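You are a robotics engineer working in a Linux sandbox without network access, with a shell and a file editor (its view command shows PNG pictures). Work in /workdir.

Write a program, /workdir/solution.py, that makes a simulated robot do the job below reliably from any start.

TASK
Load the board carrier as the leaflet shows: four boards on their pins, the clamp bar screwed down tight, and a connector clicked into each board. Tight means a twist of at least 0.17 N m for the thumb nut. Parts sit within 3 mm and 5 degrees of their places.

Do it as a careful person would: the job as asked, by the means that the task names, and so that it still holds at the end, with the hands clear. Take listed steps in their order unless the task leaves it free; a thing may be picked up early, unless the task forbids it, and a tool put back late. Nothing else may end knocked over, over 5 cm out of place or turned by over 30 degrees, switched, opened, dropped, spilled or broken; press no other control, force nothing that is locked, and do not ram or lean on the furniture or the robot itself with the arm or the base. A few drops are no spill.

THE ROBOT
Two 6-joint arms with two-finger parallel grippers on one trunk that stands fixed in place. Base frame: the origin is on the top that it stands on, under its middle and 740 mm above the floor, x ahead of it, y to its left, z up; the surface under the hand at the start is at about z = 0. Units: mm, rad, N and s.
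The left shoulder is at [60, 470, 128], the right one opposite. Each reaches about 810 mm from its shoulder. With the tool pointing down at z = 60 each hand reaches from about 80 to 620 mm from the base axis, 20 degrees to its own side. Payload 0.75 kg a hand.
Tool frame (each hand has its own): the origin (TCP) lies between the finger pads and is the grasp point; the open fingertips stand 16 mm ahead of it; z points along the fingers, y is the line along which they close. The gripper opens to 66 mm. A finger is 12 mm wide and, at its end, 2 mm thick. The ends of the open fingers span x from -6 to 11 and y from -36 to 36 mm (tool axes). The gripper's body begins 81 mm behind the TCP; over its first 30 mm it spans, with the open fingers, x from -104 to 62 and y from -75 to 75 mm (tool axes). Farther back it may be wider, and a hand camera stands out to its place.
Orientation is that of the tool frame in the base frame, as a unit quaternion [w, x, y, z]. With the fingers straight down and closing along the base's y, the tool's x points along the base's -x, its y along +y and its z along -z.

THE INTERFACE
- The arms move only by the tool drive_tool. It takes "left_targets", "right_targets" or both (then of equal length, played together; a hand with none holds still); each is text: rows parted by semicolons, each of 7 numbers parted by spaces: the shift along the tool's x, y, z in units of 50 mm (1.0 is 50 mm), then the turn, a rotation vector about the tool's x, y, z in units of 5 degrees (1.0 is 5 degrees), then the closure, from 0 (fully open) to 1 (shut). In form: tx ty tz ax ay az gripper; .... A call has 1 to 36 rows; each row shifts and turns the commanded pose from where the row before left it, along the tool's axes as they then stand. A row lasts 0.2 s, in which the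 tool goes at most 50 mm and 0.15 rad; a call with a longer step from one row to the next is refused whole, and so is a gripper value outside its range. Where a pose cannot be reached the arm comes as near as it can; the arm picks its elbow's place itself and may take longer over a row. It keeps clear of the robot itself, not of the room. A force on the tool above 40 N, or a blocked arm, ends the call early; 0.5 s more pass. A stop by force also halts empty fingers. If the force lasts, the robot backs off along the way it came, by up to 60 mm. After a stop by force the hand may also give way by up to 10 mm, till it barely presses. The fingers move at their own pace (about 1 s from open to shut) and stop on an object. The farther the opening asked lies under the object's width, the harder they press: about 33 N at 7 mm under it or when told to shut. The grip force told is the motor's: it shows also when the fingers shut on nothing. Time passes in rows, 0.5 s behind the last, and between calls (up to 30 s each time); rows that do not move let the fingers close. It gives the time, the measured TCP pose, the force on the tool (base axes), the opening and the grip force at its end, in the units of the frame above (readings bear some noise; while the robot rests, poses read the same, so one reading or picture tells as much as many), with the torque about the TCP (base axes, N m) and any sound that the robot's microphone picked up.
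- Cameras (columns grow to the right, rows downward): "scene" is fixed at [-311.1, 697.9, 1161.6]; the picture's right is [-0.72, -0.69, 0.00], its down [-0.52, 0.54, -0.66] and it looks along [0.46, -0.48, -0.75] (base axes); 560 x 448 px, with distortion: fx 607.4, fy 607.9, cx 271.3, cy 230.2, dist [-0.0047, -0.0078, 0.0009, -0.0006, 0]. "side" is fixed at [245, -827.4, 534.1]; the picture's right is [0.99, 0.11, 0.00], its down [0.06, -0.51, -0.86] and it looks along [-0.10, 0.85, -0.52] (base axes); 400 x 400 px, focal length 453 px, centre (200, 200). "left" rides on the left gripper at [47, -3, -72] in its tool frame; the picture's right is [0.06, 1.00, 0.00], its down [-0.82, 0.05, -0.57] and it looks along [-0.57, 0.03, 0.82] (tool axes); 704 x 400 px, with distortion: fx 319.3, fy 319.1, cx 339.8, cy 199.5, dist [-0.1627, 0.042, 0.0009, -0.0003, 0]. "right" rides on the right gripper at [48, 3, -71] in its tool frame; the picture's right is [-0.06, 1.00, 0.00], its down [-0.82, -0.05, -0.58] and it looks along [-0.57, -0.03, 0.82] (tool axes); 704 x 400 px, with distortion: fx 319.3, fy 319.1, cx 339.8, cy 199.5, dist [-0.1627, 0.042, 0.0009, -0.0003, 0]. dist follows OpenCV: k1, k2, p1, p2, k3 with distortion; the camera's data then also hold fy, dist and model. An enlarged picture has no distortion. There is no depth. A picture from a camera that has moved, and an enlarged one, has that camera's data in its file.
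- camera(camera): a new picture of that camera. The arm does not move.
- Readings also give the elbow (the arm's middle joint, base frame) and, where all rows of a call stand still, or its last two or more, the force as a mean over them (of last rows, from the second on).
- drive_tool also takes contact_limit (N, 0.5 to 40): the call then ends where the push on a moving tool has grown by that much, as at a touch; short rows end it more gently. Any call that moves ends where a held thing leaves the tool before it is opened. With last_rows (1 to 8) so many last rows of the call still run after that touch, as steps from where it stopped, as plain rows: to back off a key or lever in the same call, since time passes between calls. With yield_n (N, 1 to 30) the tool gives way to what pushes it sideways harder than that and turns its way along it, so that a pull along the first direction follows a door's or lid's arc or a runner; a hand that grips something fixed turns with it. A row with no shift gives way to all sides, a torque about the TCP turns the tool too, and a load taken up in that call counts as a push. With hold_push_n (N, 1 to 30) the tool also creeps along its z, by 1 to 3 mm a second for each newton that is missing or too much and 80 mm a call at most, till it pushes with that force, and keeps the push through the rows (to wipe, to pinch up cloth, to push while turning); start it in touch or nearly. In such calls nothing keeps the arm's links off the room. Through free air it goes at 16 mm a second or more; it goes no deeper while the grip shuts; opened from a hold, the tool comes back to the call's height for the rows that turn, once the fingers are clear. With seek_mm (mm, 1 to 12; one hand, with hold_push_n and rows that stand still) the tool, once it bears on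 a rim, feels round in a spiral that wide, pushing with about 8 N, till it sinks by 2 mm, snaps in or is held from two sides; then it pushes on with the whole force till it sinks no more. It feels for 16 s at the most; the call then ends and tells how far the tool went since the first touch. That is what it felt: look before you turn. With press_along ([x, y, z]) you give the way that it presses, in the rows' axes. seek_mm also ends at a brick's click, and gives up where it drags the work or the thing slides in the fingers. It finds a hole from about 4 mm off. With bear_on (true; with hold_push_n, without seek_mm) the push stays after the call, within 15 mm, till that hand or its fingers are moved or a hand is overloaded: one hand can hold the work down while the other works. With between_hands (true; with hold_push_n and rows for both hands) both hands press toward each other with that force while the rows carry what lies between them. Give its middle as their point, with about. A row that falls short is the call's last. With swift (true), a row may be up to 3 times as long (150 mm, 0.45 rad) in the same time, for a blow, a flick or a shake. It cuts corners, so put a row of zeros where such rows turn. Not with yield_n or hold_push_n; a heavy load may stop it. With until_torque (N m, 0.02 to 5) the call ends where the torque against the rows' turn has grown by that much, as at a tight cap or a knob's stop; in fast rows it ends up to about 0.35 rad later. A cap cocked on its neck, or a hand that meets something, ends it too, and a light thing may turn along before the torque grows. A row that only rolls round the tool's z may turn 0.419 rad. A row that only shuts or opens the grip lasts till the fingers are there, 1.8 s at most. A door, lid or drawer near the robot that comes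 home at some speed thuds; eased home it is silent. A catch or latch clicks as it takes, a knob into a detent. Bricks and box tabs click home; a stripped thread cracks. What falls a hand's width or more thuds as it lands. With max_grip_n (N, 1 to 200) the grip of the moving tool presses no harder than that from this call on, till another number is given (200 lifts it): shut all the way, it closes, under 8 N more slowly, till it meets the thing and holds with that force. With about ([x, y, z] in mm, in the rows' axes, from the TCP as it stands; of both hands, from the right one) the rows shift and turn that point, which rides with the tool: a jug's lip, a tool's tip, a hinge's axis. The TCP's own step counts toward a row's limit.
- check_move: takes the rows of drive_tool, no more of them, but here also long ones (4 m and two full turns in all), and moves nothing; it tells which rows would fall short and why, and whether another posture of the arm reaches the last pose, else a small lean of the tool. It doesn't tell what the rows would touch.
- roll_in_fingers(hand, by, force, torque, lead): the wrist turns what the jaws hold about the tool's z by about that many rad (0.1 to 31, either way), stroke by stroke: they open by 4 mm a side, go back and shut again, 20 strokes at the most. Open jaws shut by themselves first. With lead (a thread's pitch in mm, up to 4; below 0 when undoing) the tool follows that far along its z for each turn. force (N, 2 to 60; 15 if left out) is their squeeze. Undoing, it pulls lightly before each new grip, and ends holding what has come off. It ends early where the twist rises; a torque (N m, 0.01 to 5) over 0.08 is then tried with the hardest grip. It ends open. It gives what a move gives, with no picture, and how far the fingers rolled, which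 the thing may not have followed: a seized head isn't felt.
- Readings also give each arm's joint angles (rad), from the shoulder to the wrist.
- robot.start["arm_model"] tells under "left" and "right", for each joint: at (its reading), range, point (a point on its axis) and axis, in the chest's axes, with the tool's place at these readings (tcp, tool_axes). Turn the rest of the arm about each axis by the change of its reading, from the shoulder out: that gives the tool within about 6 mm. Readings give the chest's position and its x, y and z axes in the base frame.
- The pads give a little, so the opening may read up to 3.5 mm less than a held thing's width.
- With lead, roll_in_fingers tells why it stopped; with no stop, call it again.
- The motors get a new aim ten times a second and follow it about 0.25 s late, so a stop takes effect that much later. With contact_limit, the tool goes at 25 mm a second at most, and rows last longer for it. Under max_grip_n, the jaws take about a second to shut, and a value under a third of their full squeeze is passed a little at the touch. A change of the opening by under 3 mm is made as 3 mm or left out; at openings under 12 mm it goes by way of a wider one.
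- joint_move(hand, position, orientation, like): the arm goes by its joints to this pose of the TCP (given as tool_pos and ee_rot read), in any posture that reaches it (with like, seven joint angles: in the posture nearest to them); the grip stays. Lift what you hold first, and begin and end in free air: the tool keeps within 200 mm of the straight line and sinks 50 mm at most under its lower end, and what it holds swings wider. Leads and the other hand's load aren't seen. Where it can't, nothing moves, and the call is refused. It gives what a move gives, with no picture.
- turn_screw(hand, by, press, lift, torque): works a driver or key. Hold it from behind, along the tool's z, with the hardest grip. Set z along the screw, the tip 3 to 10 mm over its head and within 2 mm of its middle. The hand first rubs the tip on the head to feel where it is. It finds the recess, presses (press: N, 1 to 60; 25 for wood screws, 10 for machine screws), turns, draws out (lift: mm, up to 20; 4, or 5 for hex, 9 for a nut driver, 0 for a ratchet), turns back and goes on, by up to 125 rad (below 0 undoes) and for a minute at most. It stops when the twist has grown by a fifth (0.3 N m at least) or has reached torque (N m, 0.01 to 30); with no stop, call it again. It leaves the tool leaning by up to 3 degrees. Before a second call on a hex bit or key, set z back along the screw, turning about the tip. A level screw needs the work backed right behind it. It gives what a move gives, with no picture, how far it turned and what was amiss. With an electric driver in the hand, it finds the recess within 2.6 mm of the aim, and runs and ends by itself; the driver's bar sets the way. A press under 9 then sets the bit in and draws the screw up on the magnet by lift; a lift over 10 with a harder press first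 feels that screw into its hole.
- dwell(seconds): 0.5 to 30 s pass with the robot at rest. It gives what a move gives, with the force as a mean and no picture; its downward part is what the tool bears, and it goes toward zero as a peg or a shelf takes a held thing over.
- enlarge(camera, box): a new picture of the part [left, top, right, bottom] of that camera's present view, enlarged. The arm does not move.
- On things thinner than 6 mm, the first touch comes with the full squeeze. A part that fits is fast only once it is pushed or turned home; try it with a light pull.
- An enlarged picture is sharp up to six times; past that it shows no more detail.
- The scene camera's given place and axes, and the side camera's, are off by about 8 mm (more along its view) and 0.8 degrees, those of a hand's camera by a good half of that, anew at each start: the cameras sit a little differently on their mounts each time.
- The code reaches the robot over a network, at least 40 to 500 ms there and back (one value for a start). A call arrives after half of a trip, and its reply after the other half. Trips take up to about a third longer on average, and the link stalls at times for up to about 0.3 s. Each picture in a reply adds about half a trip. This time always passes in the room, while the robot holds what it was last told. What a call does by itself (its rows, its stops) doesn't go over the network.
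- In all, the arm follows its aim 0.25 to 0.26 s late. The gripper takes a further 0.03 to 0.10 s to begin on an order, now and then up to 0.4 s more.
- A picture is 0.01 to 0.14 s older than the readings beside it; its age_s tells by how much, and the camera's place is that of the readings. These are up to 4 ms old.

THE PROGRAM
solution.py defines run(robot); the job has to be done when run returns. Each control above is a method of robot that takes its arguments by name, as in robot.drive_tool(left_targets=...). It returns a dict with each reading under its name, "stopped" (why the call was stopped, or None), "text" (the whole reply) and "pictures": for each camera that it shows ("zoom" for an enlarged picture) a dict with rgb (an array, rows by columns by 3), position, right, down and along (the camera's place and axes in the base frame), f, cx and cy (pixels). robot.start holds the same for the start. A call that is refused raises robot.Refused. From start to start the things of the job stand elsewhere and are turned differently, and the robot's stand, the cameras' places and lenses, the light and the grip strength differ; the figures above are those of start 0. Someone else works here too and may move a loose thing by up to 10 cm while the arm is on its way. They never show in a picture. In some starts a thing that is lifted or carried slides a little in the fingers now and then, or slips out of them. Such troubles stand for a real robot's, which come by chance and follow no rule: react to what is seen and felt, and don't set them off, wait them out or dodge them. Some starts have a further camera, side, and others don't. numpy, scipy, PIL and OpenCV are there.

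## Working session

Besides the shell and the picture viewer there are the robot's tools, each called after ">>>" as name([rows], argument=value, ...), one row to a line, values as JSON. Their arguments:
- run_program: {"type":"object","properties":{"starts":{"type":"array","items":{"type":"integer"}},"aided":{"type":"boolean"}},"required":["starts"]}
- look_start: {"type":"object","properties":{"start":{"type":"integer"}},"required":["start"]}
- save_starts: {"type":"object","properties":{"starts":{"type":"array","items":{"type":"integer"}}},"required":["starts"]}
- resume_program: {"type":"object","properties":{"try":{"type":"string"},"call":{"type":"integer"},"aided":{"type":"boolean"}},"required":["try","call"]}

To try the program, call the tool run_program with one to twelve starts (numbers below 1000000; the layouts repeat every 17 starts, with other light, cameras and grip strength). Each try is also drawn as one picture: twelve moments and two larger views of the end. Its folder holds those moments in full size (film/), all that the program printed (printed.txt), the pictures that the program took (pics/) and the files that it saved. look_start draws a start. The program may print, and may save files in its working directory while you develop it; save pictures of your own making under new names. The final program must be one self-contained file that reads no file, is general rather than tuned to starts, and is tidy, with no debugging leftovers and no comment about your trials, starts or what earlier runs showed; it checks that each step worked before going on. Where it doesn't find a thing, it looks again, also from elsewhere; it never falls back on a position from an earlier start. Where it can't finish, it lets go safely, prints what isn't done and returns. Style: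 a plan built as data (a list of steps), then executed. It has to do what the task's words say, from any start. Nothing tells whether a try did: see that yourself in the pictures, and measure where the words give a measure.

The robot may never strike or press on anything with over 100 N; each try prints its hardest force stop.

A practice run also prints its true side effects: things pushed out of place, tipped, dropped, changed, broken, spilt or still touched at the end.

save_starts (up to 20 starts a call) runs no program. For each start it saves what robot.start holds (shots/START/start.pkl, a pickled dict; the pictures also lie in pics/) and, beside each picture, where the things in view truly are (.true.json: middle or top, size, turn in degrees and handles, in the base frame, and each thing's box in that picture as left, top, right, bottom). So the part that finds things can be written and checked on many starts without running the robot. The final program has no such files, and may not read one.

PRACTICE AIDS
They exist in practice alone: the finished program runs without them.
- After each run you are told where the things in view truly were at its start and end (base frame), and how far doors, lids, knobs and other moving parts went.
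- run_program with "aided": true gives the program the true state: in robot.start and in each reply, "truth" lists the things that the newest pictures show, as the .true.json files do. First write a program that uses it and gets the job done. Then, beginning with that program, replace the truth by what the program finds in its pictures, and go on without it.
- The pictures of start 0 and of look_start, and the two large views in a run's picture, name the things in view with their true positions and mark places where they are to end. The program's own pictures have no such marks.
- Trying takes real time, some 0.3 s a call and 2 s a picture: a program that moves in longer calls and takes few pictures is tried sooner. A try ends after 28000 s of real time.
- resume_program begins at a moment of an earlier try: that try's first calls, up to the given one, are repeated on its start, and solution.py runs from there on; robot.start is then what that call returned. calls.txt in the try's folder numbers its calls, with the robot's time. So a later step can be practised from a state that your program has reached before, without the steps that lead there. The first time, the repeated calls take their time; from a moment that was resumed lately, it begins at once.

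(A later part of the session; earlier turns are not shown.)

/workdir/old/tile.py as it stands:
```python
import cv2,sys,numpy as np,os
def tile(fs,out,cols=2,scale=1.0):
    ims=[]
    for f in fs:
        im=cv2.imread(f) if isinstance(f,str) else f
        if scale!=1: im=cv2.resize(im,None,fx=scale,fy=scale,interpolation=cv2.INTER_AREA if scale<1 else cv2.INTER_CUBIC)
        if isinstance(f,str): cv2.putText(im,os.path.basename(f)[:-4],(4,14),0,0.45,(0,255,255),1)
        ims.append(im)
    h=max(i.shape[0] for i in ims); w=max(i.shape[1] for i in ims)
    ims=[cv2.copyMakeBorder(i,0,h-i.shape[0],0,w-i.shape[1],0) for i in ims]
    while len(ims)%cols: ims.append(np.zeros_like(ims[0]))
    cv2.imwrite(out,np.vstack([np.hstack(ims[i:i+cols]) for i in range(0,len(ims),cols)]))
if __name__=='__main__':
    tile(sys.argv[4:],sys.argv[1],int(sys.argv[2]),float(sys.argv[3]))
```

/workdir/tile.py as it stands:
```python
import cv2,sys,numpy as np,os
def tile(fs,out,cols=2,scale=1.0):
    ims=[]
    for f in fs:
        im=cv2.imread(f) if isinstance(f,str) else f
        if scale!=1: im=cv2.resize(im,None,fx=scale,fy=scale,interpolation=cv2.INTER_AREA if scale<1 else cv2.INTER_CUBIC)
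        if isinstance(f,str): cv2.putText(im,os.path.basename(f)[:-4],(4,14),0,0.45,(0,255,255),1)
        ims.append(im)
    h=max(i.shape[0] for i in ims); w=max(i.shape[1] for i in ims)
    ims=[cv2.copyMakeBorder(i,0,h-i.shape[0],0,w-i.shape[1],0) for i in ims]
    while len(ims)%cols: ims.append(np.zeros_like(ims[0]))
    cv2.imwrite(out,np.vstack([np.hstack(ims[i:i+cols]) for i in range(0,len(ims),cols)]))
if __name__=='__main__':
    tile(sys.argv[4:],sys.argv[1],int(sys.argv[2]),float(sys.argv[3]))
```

```bash
cd /workdir; ls; wc -l src/*.py; cat solution.py; cat dev.py
```

```text
__pycache__
dev.py
ed.py
g_board.pkl
g_car.pkl
g_car0.pkl
geo_poses.pkl
gfit.py
off.py
old
pics
plot.py
runs
shots
solution.py
src
start0
t1.py
t2.py
t3.py
t4.py
t5.py
t6.py
tile.py
v
xarm.py
   94 src/a_base.py
  114 src/b_shape.py
  183 src/c_view.py
  146 src/d_parts.py
   55 src/e_kin.py
  217 src/f_hand.py
  155 src/g_bench.py
  131 src/h_map.py
  208 src/i_find.py
  111 src/j_plan.py
  239 src/k_skills.py
   99 src/l_nuts.py
   98 src/z_run.py
 1850 total
import sys; sys.path.insert(0,'/workdir')
from dev import *
import dev
def run(robot):
    sys.stdout=open('log.txt','w',buffering=1); t=time.time(); robot=Spy(robot)
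    b,=unck(robot,'018_start22',462); watch()
    for h in b.hands: h.clicks=0
    for th in b.things:
        th.fitted=th.parent is not None; th.askew=False
        if th.kind is BAR: th.put(b.carrier.T@pose((0,12,BAR_LEVEL)),b.carrier)
    print(carry_out(b,loading_plan(b),lambda b:1/0))
    print(time.time()-t)
import sys,json,glob,pickle,os,time
def loadsrc(names,g):
    for n in names: exec(compile(open(n).read(),n,'exec'),g)
loadsrc(sorted(glob.glob('/workdir/src/*.py')),globals())
from tile import tile
np.set_printoptions(precision=2,suppress=True,linewidth=200)
DEG=np.array([1,1,1,57.3,57.3,57.3])
def loadpic(f):
    d=json.load(open(f[:-4]+'.json')); d['rgb']=cv2.imread(f)[:,:,::-1].copy(); return d
def draw(view,items,scale=1,gain=1.0,im=None,first=0):
    if im is None:
        im=(255*np.clip(view.rgb[:,:,::-1]/255,0,1)**(1/gain)).astype(np.uint8).copy()
        if scale!=1: im=cv2.resize(im,None,fx=scale,fy=scale,interpolation=cv2.INTER_CUBIC)
    for k,(shape,T) in enumerate(items):
        rows=view.edges(shape,T)
        if len(rows)==0: continue
        px=view.project(apply(T,rows[:,:3]))
        for p in (px+0.5)*scale-0.5:
            x,y=int(round(p[0])),int(round(p[1]))
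            im[max(y,0):y+2,max(x,0):x+2]=[(0,0,255),(0,255,0),(255,0,255),(0,255,255)][(k+first)%4]
    return im
LOG=[]
def watch(save=True,quiet=False):
    """log every sight() with an overlay"""
    old=Bench.sight
    def sight(self,view,thing,guesses,*a,**k):
        t=time.time(); fit=old(self,view,thing,guesses,*a,**k); n=len(LOG); LOG.append(n)
        who=sys._getframe(1).f_code.co_name
        if not hasattr(view,'n'): view.n=n; view.im=None; view.k=0
        if not quiet: print(f"{n:3d} {who[:9]} {view.hand.name[0]} {thing.kind.name[:5]} f={fit.found:.2f} L={fit.length:.0f} at {fit.T[:3,3].round(1)} yaw {yaw_of(fit.T):.1f} tilt {tilt_of(fit.T):.1f} d {(apart(guesses[0],fit.T)*DEG).round(1)} {time.time()-t:.1f}s")
        if save:
            os.makedirs('o',exist_ok=True)
            view.im=draw(view,[(thing.kind.shape,fit.T)],im=view.im,first=view.k); view.k+=1
            cv2.imwrite(f'o/{view.n:03d}.jpg',view.im)
            d=dict(view.__dict__,rgb=cv2.imencode('.png',view.rgb.astype(np.uint8))[1],tone=None,maps={},hand=view.hand.name,im=None,screen=view.screen.solids,fingers=None)
            pickle.dump(dict(view=d,kind=thing.kind.name,T=fit.T,found=fit.found,guesses=guesses,a=a,k=k,who=who),open(f'o/{n:03d}.pkl','wb'))
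        return fit
    Bench.sight=sight
def reload_sight(f):
    D=pickle.load(open(f,'rb')); v=View.__new__(View); v.__dict__.update(D['view'])
    v.rgb=cv2.imdecode(v.rgb,1).astype(np.float32); v.tone=cv2.GaussianBlur(np.sqrt(v.rgb+12)*16,(0,0),0.7); v.screen=Shape(v.screen,step=1000)
    D['view']=v; D['kind']={k.name:k for k in (CARRIER,BOARD,BAR,NUT,CONNECTOR)}[D['kind']]
    return D
def compare(b,robot):
    tr={}
    for t in ALLTRUTH: tr[(t['name'],tuple(np.round(t['centre'])))]=t
    for th in b.things:
        c=[t for t in tr.values() if th.kind.name in t['name'] and 'rest' not in t['name'] and 'leaflet' not in t['name'] and (th.kind is CARRIER)==('carrier' in t['name'])]
        if c:
            t=min(c,key=lambda t:norm(th.T[:2,3]-t['centre'][:2])); print('  vs truth',th.kind.name,(th.T[:2,3]-t['centre'][:2]).round(1),round(wrap(yaw_of(th.T)-t['yaw']),1))
ALLTRUTH=[]
class Spy:
    """robot wrapper: keeps truth and logs notable replies"""
    def __init__(s,robot,verbose=False):
        s.r=robot; s.start=robot.start; s.Refused=robot.Refused; s.n=0; s.verbose=verbose; s.truth=robot.start.get('truth',[]); ALLTRUTH.extend(s.truth)
    def __getattr__(s,name):
        def call(**k):
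            s.n+=1
            r=getattr(s.r,name)(**k)
            if 'truth' in r: s.truth=r['truth']; ALLTRUTH.extend(s.truth)
            opts={a:v for a,v in k.items() if 'targets' not in a and a!='press_along'}
            if r.get('stopped') or s.verbose or name in('roll_in_fingers','dwell') or (name=='drive_tool' and opts) or 'sound' in r:
                print(f'   [{s.n}] {name} {opts} stopped={r.get("stopped")}',{a:v for a,v in r.items() if a not in('text','truth','pictures','stopped') and not a.startswith(('left_','right_','chest')) and 'joints allow' not in a})
            return r
        return call

KINDS={k.name:k for k in (CARRIER,BOARD,BAR,NUT,CONNECTOR)}
class _P(pickle.Pickler):
    def persistent_id(s,o):
        if isinstance(o,Kind): return o.name
        if isinstance(o,Spy): return 'robot'
class _U(pickle.Unpickler):
    def persistent_load(s,i): return s.robot if i=='robot' else KINDS[i]
def ck(robot,tag,*state):
    """checkpoint for resume_program"""
    os.makedirs('ck',exist_ok=True); _P(open(f'ck/{robot.n}.pkl','wb')).dump(state); print('CK',robot.n,tag)
def unck(robot,run,n):
    u=_U(open(f'/workdir/runs/{run}/ck/{n}.pkl','rb')); u.robot=robot; robot.n=n; return u.load()
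def tell(hand,tag,thing=None,seat=None):
    r=hand.reply; h=hand.name
    print('     ',tag,'t',r.get('t'),(apart(seat.T,thing.T)*DEG).round(2) if thing else hand.T[:3,3],'F',r[h+'_wrist_force'],'M',r[h+'_wrist_torque'],'open',hand.opening)
def trouble(bench):
    import traceback; print('   TRACE',' < '.join(f'{f.name}:{f.lineno}' for f in traceback.extract_tb(sys.exc_info()[2])[::-1]))
    bench.robot.camera(camera='scene'); print('   TRUTH',[(t['name'][-9:],t['centre'],t['yaw'],t['foot_top_z']) for t in bench.robot.truth if 'leaflet' not in t['name']])
def full(robot):
    sys.stdout=open('log.txt','w',buffering=1); t=time.time(); watch(); run(Spy(robot)); print('WALL',time.time()-t)
def again(robot,name,n):
    sys.stdout=open('log.txt','w',buffering=1); t=time.time(); watch(); b,plan=unck(Spy(robot),name,n)
    print(carry_out(b,plan,recover)); print('WALL',time.time()-t)
```

```bash
cd /workdir; cat src/a_base.py src/b_shape.py src/c_view.py
```

```text
import contextlib
import itertools

import cv2
import numpy as np
from scipy.optimize import least_squares
from scipy.spatial import ConvexHull
from scipy.spatial.transform import Rotation

UP = np.array([0, 0, 1.0])
DOWNWARD = np.diag([-1.0, 1, -1])


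class Setback(Exception):
    """A step did not come out as it should."""


class NoWay(Setback):
    """A hand cannot get to where it is wanted."""


# ---------------------------------------------------------------- poses (4 x 4, mm)

def pose(xyz=(0, 0, 0), yaw=0.0, turn=None):
    """A pose from a place and either a yaw in degrees or a rotation matrix."""
    T = np.eye(4)
    T[:3, :3] = spin([0, 0, np.radians(yaw)]) if turn is None else turn
    T[:3, 3] = xyz
    return T


def spin(vector):
    return cv2.Rodrigues(np.asarray(vector, float))[0]


def spin_vector(R):
    return Rotation.from_matrix(R).as_rotvec()


def inverse(T):
    return pose(-T[:3, :3].T @ T[:3, 3], turn=T[:3, :3].T)


def apply(T, points):
    return np.asarray(points, float) @ T[:3, :3].T + T[:3, 3]


def twist(step):
    """The pose of a small step: three shifts and a rotation vector."""
    return pose(step[:3], turn=spin(step[3:]))


def untwist(T):
    return np.r_[T[:3, 3], spin_vector(T[:3, :3])]


def yaw_of(T):
    return np.degrees(np.arctan2(T[1, 0], T[0, 0]))


def tilt_of(T):
    return np.degrees(np.arccos(np.clip(T[2, 2], -1, 1)))


def wrap(degrees):
    return (degrees + 180) % 360 - 180


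def norm(v, axis=None):
    return np.linalg.norm(v, axis=axis)


def spread(shift, turn):
    """Standard deviations of a pose, from mm and degrees."""
    return np.r_[np.broadcast_to(shift, 3), np.radians(np.broadcast_to(turn, 3))]


def raised(T, mm):
    return pose(mm * UP) @ T


def turned(T, yaw):
    """The pose turned about the vertical through its own origin."""
    return pose(T[:3, 3], turn=spin(np.radians(yaw) * UP) @ T[:3, :3])


def apart(A, B):
    """The shift and the turn, in base axes, that lead from one pose to another."""
    return np.r_[B[:3, 3] - A[:3, 3], spin_vector(B[:3, :3] @ A[:3, :3].T)]


def nudged(T, step):
    """The pose shifted and turned about its own origin, in base axes."""
    return pose(T[:3, 3] + step[:3], turn=spin(step[3:]) @ T[:3, :3])


# ---------------------------------------------------------------- shapes

def block(x, y, z, bevel=0.0):
    """Corners of a box with the given spans and bevelled edges."""
    return np.array([[x[i] + bevel * (1 - 2 * i) * (axis != 0), y[j] + bevel * (1 - 2 * j) * (axis != 1),
                      z[k] + bevel * (1 - 2 * k) * (axis != 2)]
                     for i in (0, 1) for j in (0, 1) for k in (0, 1) for axis in range(3 if bevel else 1)], float)


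def ring(x, y, z, radius, sides=24):
    a = np.arange(sides) * 2 * np.pi / sides
    return np.c_[x + radius * np.cos(a), y + radius * np.sin(a), np.full(sides, float(z))]


def rod(x, y, *levels, sides=24):
    """Corners of an upright round solid from (height, radius) pairs."""
    return np.vstack([ring(x, y, z, radius, sides) for z, radius in levels])


def edge_rows(a, b, n1, n2, step):
    """Points along an edge, each with the edge's direction, its two faces' normals and its length."""
    length = norm(b - a)
    count = max(1, int(round(length / step)))
    points = a + (np.arange(count)[:, None] + 0.5) / count * (b - a)
    return np.c_[points, np.tile(np.r_[(b - a) / length, n1, n2, length / count], (count, 1))]


class Shape:
    """Convex solids and flat marks, as points along their edges and as things that hide or block."""

    def __init__(self, solids=(), marks=(), step=2.0):
        self.solids, self.planes, rows = list(solids), [], [np.zeros((0, 13))]
        for corners in solids:
            hull = ConvexHull(corners)
            self.planes.append(np.unique(hull.equations.round(4), axis=0))
            for i, face in enumerate(hull.simplices):
                for k, j in enumerate(hull.neighbors[i]):
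                    n1, n2 = hull.equations[i, :3], hull.equations[j, :3]
                    if j > i and n1 @ n2 < 0.9999:
                        rows.append(edge_rows(*corners[np.delete(face, k)], n1, n2, step))
        for loop in marks:
            rows += [edge_rows(a, b, UP, UP, step) for a, b in zip(loop, np.roll(loop, -1, axis=0))]
        self.rows = np.vstack(rows)

    @property
    def corners(self):
        return np.vstack(self.solids)

    def moved(self, T):
        shape, R = Shape(), T[:3, :3]
        shape.solids = [apply(T, s) for s in self.solids]
        shape.planes = [np.c_[p[:, :3] @ R.T, p[:, 3] - p[:, :3] @ R.T @ T[:3, 3]] for p in self.planes]
        shape.rows = np.c_[apply(T, self.rows[:, :3]),
                           (self.rows[:, 3:12].reshape(-1, 3) @ R.T).reshape(-1, 9), self.rows[:, 12]]
        return shape

    def __add__(self, other):
        shape = Shape()
        shape.solids, shape.planes = self.solids + other.solids, self.planes + other.planes
        shape.rows = np.vstack([self.rows, other.rows])
        return shape

    def hides(self, eye, points, grow=-0.1):
        """Which of the points lie behind or inside a solid, as seen from the eye."""
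        hidden = np.zeros(len(points), bool)
        rays = points - eye
        unit = rays / norm(rays, 1)[:, None]
        for corners, planes in zip(self.solids, self.planes):
            middle = corners.mean(0) - eye
            radius = norm(corners - eye - middle, 1).max() + abs(grow)
            near = np.flatnonzero(middle @ middle - (unit @ middle) ** 2 < radius ** 2)
            rate = rays[near] @ planes[:, :3].T
            rate[np.abs(rate) < 1e-9] = 1e-9
            at = (grow - planes[:, 3] - planes[:, :3] @ eye) / rate
            enter = np.where(rate < 0, at, 0).max(1, initial=0)
            hidden[near] |= enter < np.where(rate > 0, at, 1).min(1, initial=1)
        return hidden

    def edges(self, eye):
        """The edge points that show from the eye, as rows of point, direction and length."""
        rows = self.rows
        rays = eye - rows[:, :3]
        faces = [(rays * rows[:, k:k + 3]).sum(1) > 0 for k in (6, 9)]
        bend = (rows[:, 6:9] * rows[:, 9:12]).sum(1)
        rounded = (bend > 0.9) & (bend < 0.9999)
        rows = rows[np.where(rounded, faces[0] ^ faces[1], faces[0] | faces[1])]
        return rows[~self.hides(eye, rows[:, :3])][:, [0, 1, 2, 3, 4, 5, 12]]


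class Bulk:
    """A shape made ready for quick questions about room."""

    def __init__(self, shape):
        self.planes = shape.planes
        self.points = np.vstack([shape.rows[:, :3], shape.corners])
        self.low, self.high = (np.array([pick(s, 0) for s in shape.solids]) for pick in (np.min, np.max))

    def distance(self, points, most):
        """How near the points come to the solids, up to the given distance."""
        points = points[np.all((points > self.low.min(0) - most) & (points < self.high.max(0) + most), 1)]
        if len(points):
            near = np.all((self.low < points.max(0) + most) & (self.high > points.min(0) - most), 1)
            for k in np.flatnonzero(near):
                box = np.maximum(self.low[k] - points, points - self.high[k]).max(1)
                close = box < most
                faces = (points[close] @ self.planes[k][:, :3].T + self.planes[k][:, 3]).max(1)
                most = np.maximum(faces, box[close]).min(initial=most)
        return most

    def gap(self, other, T, most):
        """The gap to another bulk at the pose T, up to the given width."""
        return other.distance(apply(inverse(T), self.points), self.distance(apply(T, other.points), most))


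# ---------------------------------------------------------------- pictures

class View:
    """One picture with its lens, its camera's pose and the solids that may hide things in it."""

    def __init__(self, picture):
        self.rgb = picture["rgb"].astype(np.float32)
        self.size = np.array(self.rgb.shape[1::-1])
        self.focal = np.array([picture["f"], picture.get("fy", picture["f"])])
        self.centre = np.array([picture["cx"], picture["cy"]]) - 0.5
        self.dist = np.array(picture.get("dist", np.zeros(5)), float)
        axes = np.array([picture["right"], picture["down"], picture["along"]]).T
        self.told = pose(picture["position"], turn=Rotation.from_matrix(axes).as_matrix())
        self.tone = cv2.GaussianBlur(np.sqrt(self.rgb + 12) * 16, (0, 0), 0.7)
        self.camera, self.screen, self.maps = self.told, Shape(), {}

    @property
    def eye(self):
        return self.camera[:3, 3]

    def depth(self, points):
        return (points - self.eye) @ self.camera[:3, 2]

    def project(self, points):
        local = (points - self.eye) @ self.camera[:3, :3]
        depth = np.maximum(local[..., 2], 1e-3)
        x, y = np.clip(local[..., 0] / depth, -3, 3), np.clip(local[..., 1] / depth, -3, 3)
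        k1, k2, p1, p2 = self.dist[:4]
        r = x * x + y * y
        s = 1 + k1 * r + k2 * r * r
        bent = np.stack([x * s + 2 * p1 * x * y + p2 * (r + 2 * x * x),
                         y * s + p1 * (r + 2 * y * y) + 2 * p2 * x * y], -1)
        return bent * self.focal + self.centre

    def inside(self, pixels, margin=2):
        return np.all((pixels > margin) & (pixels < self.size - 1 - margin), axis=-1)

    def shows(self, points, grow=0.0):
        shown = self.inside(self.project(points), 3) & (self.depth(points) > 20)
        shown[shown] = ~self.screen.hides(self.eye, points[shown], grow)
        return shown

    def sample(self, image, pixels):
        return cv2.remap(image, pixels.astype(np.float32), None, cv2.INTER_LINEAR, borderMode=cv2.BORDER_REPLICATE)

    def edges(self, shape, T):
        """The shape's edge points that show in this picture, in the shape's frame."""
        rows = shape.edges(apply(inverse(T), self.eye))
        return rows[self.shows(apply(T, rows[:, :3]))]

    def across(self, rows, T):
        """Pixels of edge points, their unit normals, and the pixels per mm along the edge."""
        pixels = self.project(apply(T, rows[:, :3]))
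        along = (self.project(apply(T, rows[:, :3] + 0.1 * rows[:, 3:6])) - pixels) * 10
        scale = np.maximum(norm(along, 1), 1e-6)
        return pixels, along[:, ::-1] * [-1, 1] / scale[:, None], scale

    def steps(self, pixels, normals, reach):
        """Strength of the picture's steps at whole-pixel offsets along the normals."""
        offsets = np.arange(-reach - 2, reach + 3)
        line = pixels[:, None] + normals[:, None] * offsets[:, None]
        side = (normals[:, ::-1] * [1.5, -1.5])[:, None]
        tone = sum(self.sample(self.tone, line + k * side) for k in (-1, 0, 1)) / 3
        return norm(tone[:, 2:] - tone[:, :-2], 2) / np.sqrt(3)

    def match(self, pixels, normals, reach):
        """For each edge point, the offset in pixels to the step that suits it best, and its strength."""
        power = self.steps(pixels, normals, reach)
        before, mid, after = power[:, :-2], power[:, 1:-1], power[:, 2:]
        peak = (mid > before) & (mid >= after)
        offsets = np.arange(-reach, reach + 1) + np.where(
            peak, 0.5 * (before - after) / np.minimum(before - 2 * mid + after, -1e-6), 0)
        merit = peak * mid / (mid + 25) * np.exp(-0.5 * (offsets / (0.6 * reach)) ** 2)
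        pick = np.arange(len(pixels)), merit.argmax(1)
        return offsets[pick], (mid * peak)[pick]

    def edge_maps(self, shrink):
        """How sure an edge lies near each pixel of the shrunk picture, for eight directions of its normal."""
        if shrink not in self.maps:
            tone = cv2.resize(self.tone, None, fx=1 / shrink, fy=1 / shrink, interpolation=cv2.INTER_AREA)
            tone = cv2.GaussianBlur(tone, (0, 0), 0.7)
            gx, gy = (cv2.Sobel(tone, -1, *d, ksize=3) / 4 for d in ((1, 0), (0, 1)))
            xx, xy, yy = (gx * gx).mean(2), (gx * gy).mean(2), (gy * gy).mean(2)
            maps = []
            for angle in np.arange(8) * np.pi / 8:
                c, s = np.cos(angle), np.sin(angle)
                power = c * c * xx + 2 * c * s * xy + s * s * yy
                sure = ((power / (xx + yy + 1e-3)) ** 3 * power / (power + 64)).astype(np.float32)
                sure = cv2.GaussianBlur(cv2.dilate(sure, np.ones((3, 3), np.uint8)), (0, 0), 1)
                maps.append(sure - 0.5 * cv2.blur(sure, (19, 19)))
            self.maps[shrink] = maps
        return self.maps[shrink]

    def search(self, shape, guesses, reach_mm, grain_mm, keep, normal=None):
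        """The poses that suit the picture best, from the guesses slid across the normal or the line of sight."""
        best, shown = [], None
        for T in guesses:
            if shown is None or norm(apart(shown, T)[3:]) > 0.25:
                rows, shown = self.edges(shape, T), T
                rows = rows[::1 + len(rows) // 300]
            pixels, normals, scale = self.across(rows, T)
            ok = self.inside(pixels)
            if ok.sum() < 12:
                continue
            centre = apply(T, rows[ok, :3].mean(0))
            if not best:
                per_mm = self.focal[0] / self.depth(centre)
                shrink = max(1, round(grain_mm * per_mm))
                reach = int(np.clip(reach_mm * per_mm / shrink, 2, 90))
                maps = [cv2.copyMakeBorder(m, *[reach + 1] * 4, cv2.BORDER_CONSTANT) for m in self.edge_maps(shrink)]
            bins = np.round(np.arctan2(normals[:, 1], normals[:, 0]) * 8 / np.pi).astype(int) % 8
            weights = (rows[:, 6] * scale)[ok]
            score = np.zeros((2 * reach + 1, 2 * reach + 1), np.float32)
            for (x, y), b, w in zip(((pixels[ok] + 0.5) / shrink).astype(int) + 1, bins[ok], weights / weights.sum()):
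                score += np.float32(w) * maps[b][y:y + 2 * reach + 1, x:x + 2 * reach + 1]
            slope = (self.project(centre + np.eye(3)) - self.project(centre)).T / shrink
            slope = np.vstack([slope, centre - self.eye if normal is None else normal])
            for _ in range(2):
                y, x = np.unravel_index(score.argmax(), score.shape)
                best.append((score[y, x], pose(np.linalg.solve(slope, [x - reach, y - reach, 0])) @ T))
                score[max(y - 3, 0):y + 4, max(x - 3, 0):x + 4] = -1
        best.sort(key=lambda item: -item[0])
        return [T for _, T in best[:keep]]


class Fit:
    """A shape's pose, what the edges alone tell of it, and the share and length of edges found and looked for."""

    def __init__(self, T, information=np.zeros((6, 6)), found=0.0, length=0.0):
        self.T, self.information, self.found, self.length = T, information, found, length


def fit_edges(views, shape, guess, doubt, reach_mm=(2, 1.2, 0.7, 0.5), start=None):
    """Pull a shape's edges onto the steps in pictures; doubt is the guess's spread in the shape's own axes."""
    T, prior = guess if start is None else start, np.diag(doubt ** -2.0)
    for stage, mm in enumerate(reach_mm):
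        if stage in (0, len(reach_mm) - 2):
            shown = [(view, view.edges(shape, T)) for view in views]
        parts = []
        for view, rows in shown:
            if len(rows) < 12:
                continue
            points = apply(T, rows[:, :3])
            per_mm = view.focal[0] / np.median(view.depth(points))
            reach = int(np.clip(round(mm * per_mm), 2, 30))
            pixels, normals, scale = view.across(rows, T)
            offsets, power = view.match(pixels, normals, reach)
            slope = np.stack([((view.project(points + 0.1 * T[:3, k]) - pixels) * normals).sum(1) * 10
                              for k in range(3)], 1)
            seen = rows[:, 6] * np.minimum(1, scale / per_mm)
            sigma = np.hypot(0.35, 0.06 * per_mm)
            parts.append(np.c_[slope, np.cross(rows[:, :3], slope), offsets, power ** 2 / (power ** 2 + 36),
                               seen, np.full(len(rows), sigma), np.full(len(rows), max(0.3 * reach, 1.5 * sigma))])
        if not parts:
            return Fit(T)
        data = np.vstack(parts)
        J, (offsets, strength, seen, sigma, width) = data[:, :6], data[:, 6:].T
        off, step = untwist(inverse(guess) @ T), np.zeros(6)
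        for _ in range(5):
            agree = strength / (1 + ((offsets - J @ step) / width) ** 2) ** 2
            weight = agree * seen / 6 / np.maximum(sigma, width / 1.5) ** 2
            information = J.T @ (J * weight[:, None])
            step = np.linalg.solve(information + prior, J.T @ (weight * offsets) - prior @ off)
        T = T @ twist(step)
    found = (strength * seen * (np.abs(offsets - J @ step) < 2.2 * sigma)).sum() / seen.sum()
    return Fit(T, information, found, seen.sum())


def best_fit(view, shape, guesses, doubt, reach_mm, grain_mm=0.7, keep=4, normal=None):
    """Search round the guesses, fit the likeliest poses, and try the best one a little nearer and farther."""
    fits = [(Fit(guesses[0]), None)]
    reaches = [mm for mm in (4 * grain_mm, 2.5 * grain_mm, 1.5 * grain_mm) if mm > 0.8] + [0.7, 0.5]
    for start in view.search(shape, guesses, reach_mm, grain_mm, keep, normal):
        guess = min(guesses, key=lambda T: norm(apart(T, start)[3:]) + 1e-4 * norm(apart(T, start)[:3]))
        fits.append((fit_edges([view], shape, guess, doubt, reaches, start), guess))
    best, guess = max(fits, key=lambda item: item[0].found)
    if best.found < 0.25:
        return best
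    ray = apply(best.T, view.edges(shape, best.T)[:, :3].mean(0)) - view.eye
    return max([best] + [fit_edges([view], shape, guess, doubt, reaches[-3:], pose(share * ray) @ best.T)
                         for share in (-0.02, 0.02)], key=lambda fit: fit.found)
```

>>> resume_program(try="018_start22", call=462, aided=true)

```text
start 22: the program crashed; ended at 1390 s after 322 calls; force stops 0; side effects: none; picture: runs/027_start22/film.png
truly, at the start (base frame, mm): board carrier middle [180.0, 32.0, 31.0], turned 107.0 degrees; sensor board middle [328.0, 344.0, 17.0], turned -94.0 degrees; sensor board middle [321.0, 270.0, 17.0], turned -99.0 degrees; sensor board middle [412.0, 336.0, 17.0], turned -97.0 degrees; sensor board middle [405.0, 262.0, 17.0], turned -93.0 degrees; clamp bar middle [435.0, 60.0, 17.0], turned -89.0 degrees; sensor connector middle [215.0, -240.0, 19.0], turned -57.0 degrees; sensor connector middle [368.0, -171.0, 19.0], turned 73.0 degrees; sensor connector middle [331.0, 90.0, 19.0], turned -177.0 degrees; sensor connector middle [323.0, -196.0, 19.0], turned 116.0 degrees; thumb nut middle [303.0, -297.0, 7.0], turned -32.0 degrees; thumb nut middle [473.0, -343.0, 7.0], turned 115.0 degrees; bar rest middle [435.0, 60.0, 6.0], turned -89.0 degrees; board rest middle [367.0, 303.0, 6.0], turned -96.0 degrees; carrier leaflet middle [595.0, 25.0, 133.0], turned -96.0 degrees; red scrap tray middle [315.0, 510.0, 15.0], turned -90.0 degrees
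truly, at the end (base frame, mm): board carrier middle [178.0, 31.0, 31.0], turned 106.0 degrees; sensor board middle [169.0, 59.0, 37.0], turned 106.0 degrees; sensor board middle [203.0, -55.0, 37.0], turned 105.0 degrees; sensor board middle [154.0, 117.0, 37.0], turned 106.0 degrees; sensor board middle [187.0, 2.0, 37.0], turned 106.0 degrees; clamp bar middle [167.0, 27.0, 49.0], turned 106.0 degrees; sensor connector middle [215.0, -240.0, 19.0], turned -57.0 degrees; sensor connector middle [368.0, -171.0, 19.0], turned 73.0 degrees; sensor connector middle [331.0, 90.0, 19.0], turned -177.0 degrees; sensor connector middle [323.0, -196.0, 19.0], turned 116.0 degrees; thumb nut middle [203.0, -100.0, 58.0], turned 148.0 degrees; thumb nut middle [130.0, 154.0, 63.0], turned 123.0 degrees; board rest middle [367.0, 303.0, 6.0], turned -96.0 degrees; bar rest middle [435.0, 60.0, 6.0], turned -89.0 degrees; red scrap tray middle [315.0, 510.0, 15.0], turned -90.0 degrees
Traceback (most recent call last):
  File "solution.py", line 11, in run
    print(carry_out(b,loading_plan(b),lambda b:1/0))
          ~~~~~~~~~^^^^^^^^^^^^^^^^^^^^^^^^^^^^^^^^
  File "/workdir/src/z_run.py", line 63, in carry_out
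    prepare_retry(bench)
    ~~~~~~~~~~~~~^^^^^^^
  File "solution.py", line 11, in <lambda>
    print(carry_out(b,loading_plan(b),lambda b:1/0))
                                               ~^~
ZeroDivisionError: division by zero
```

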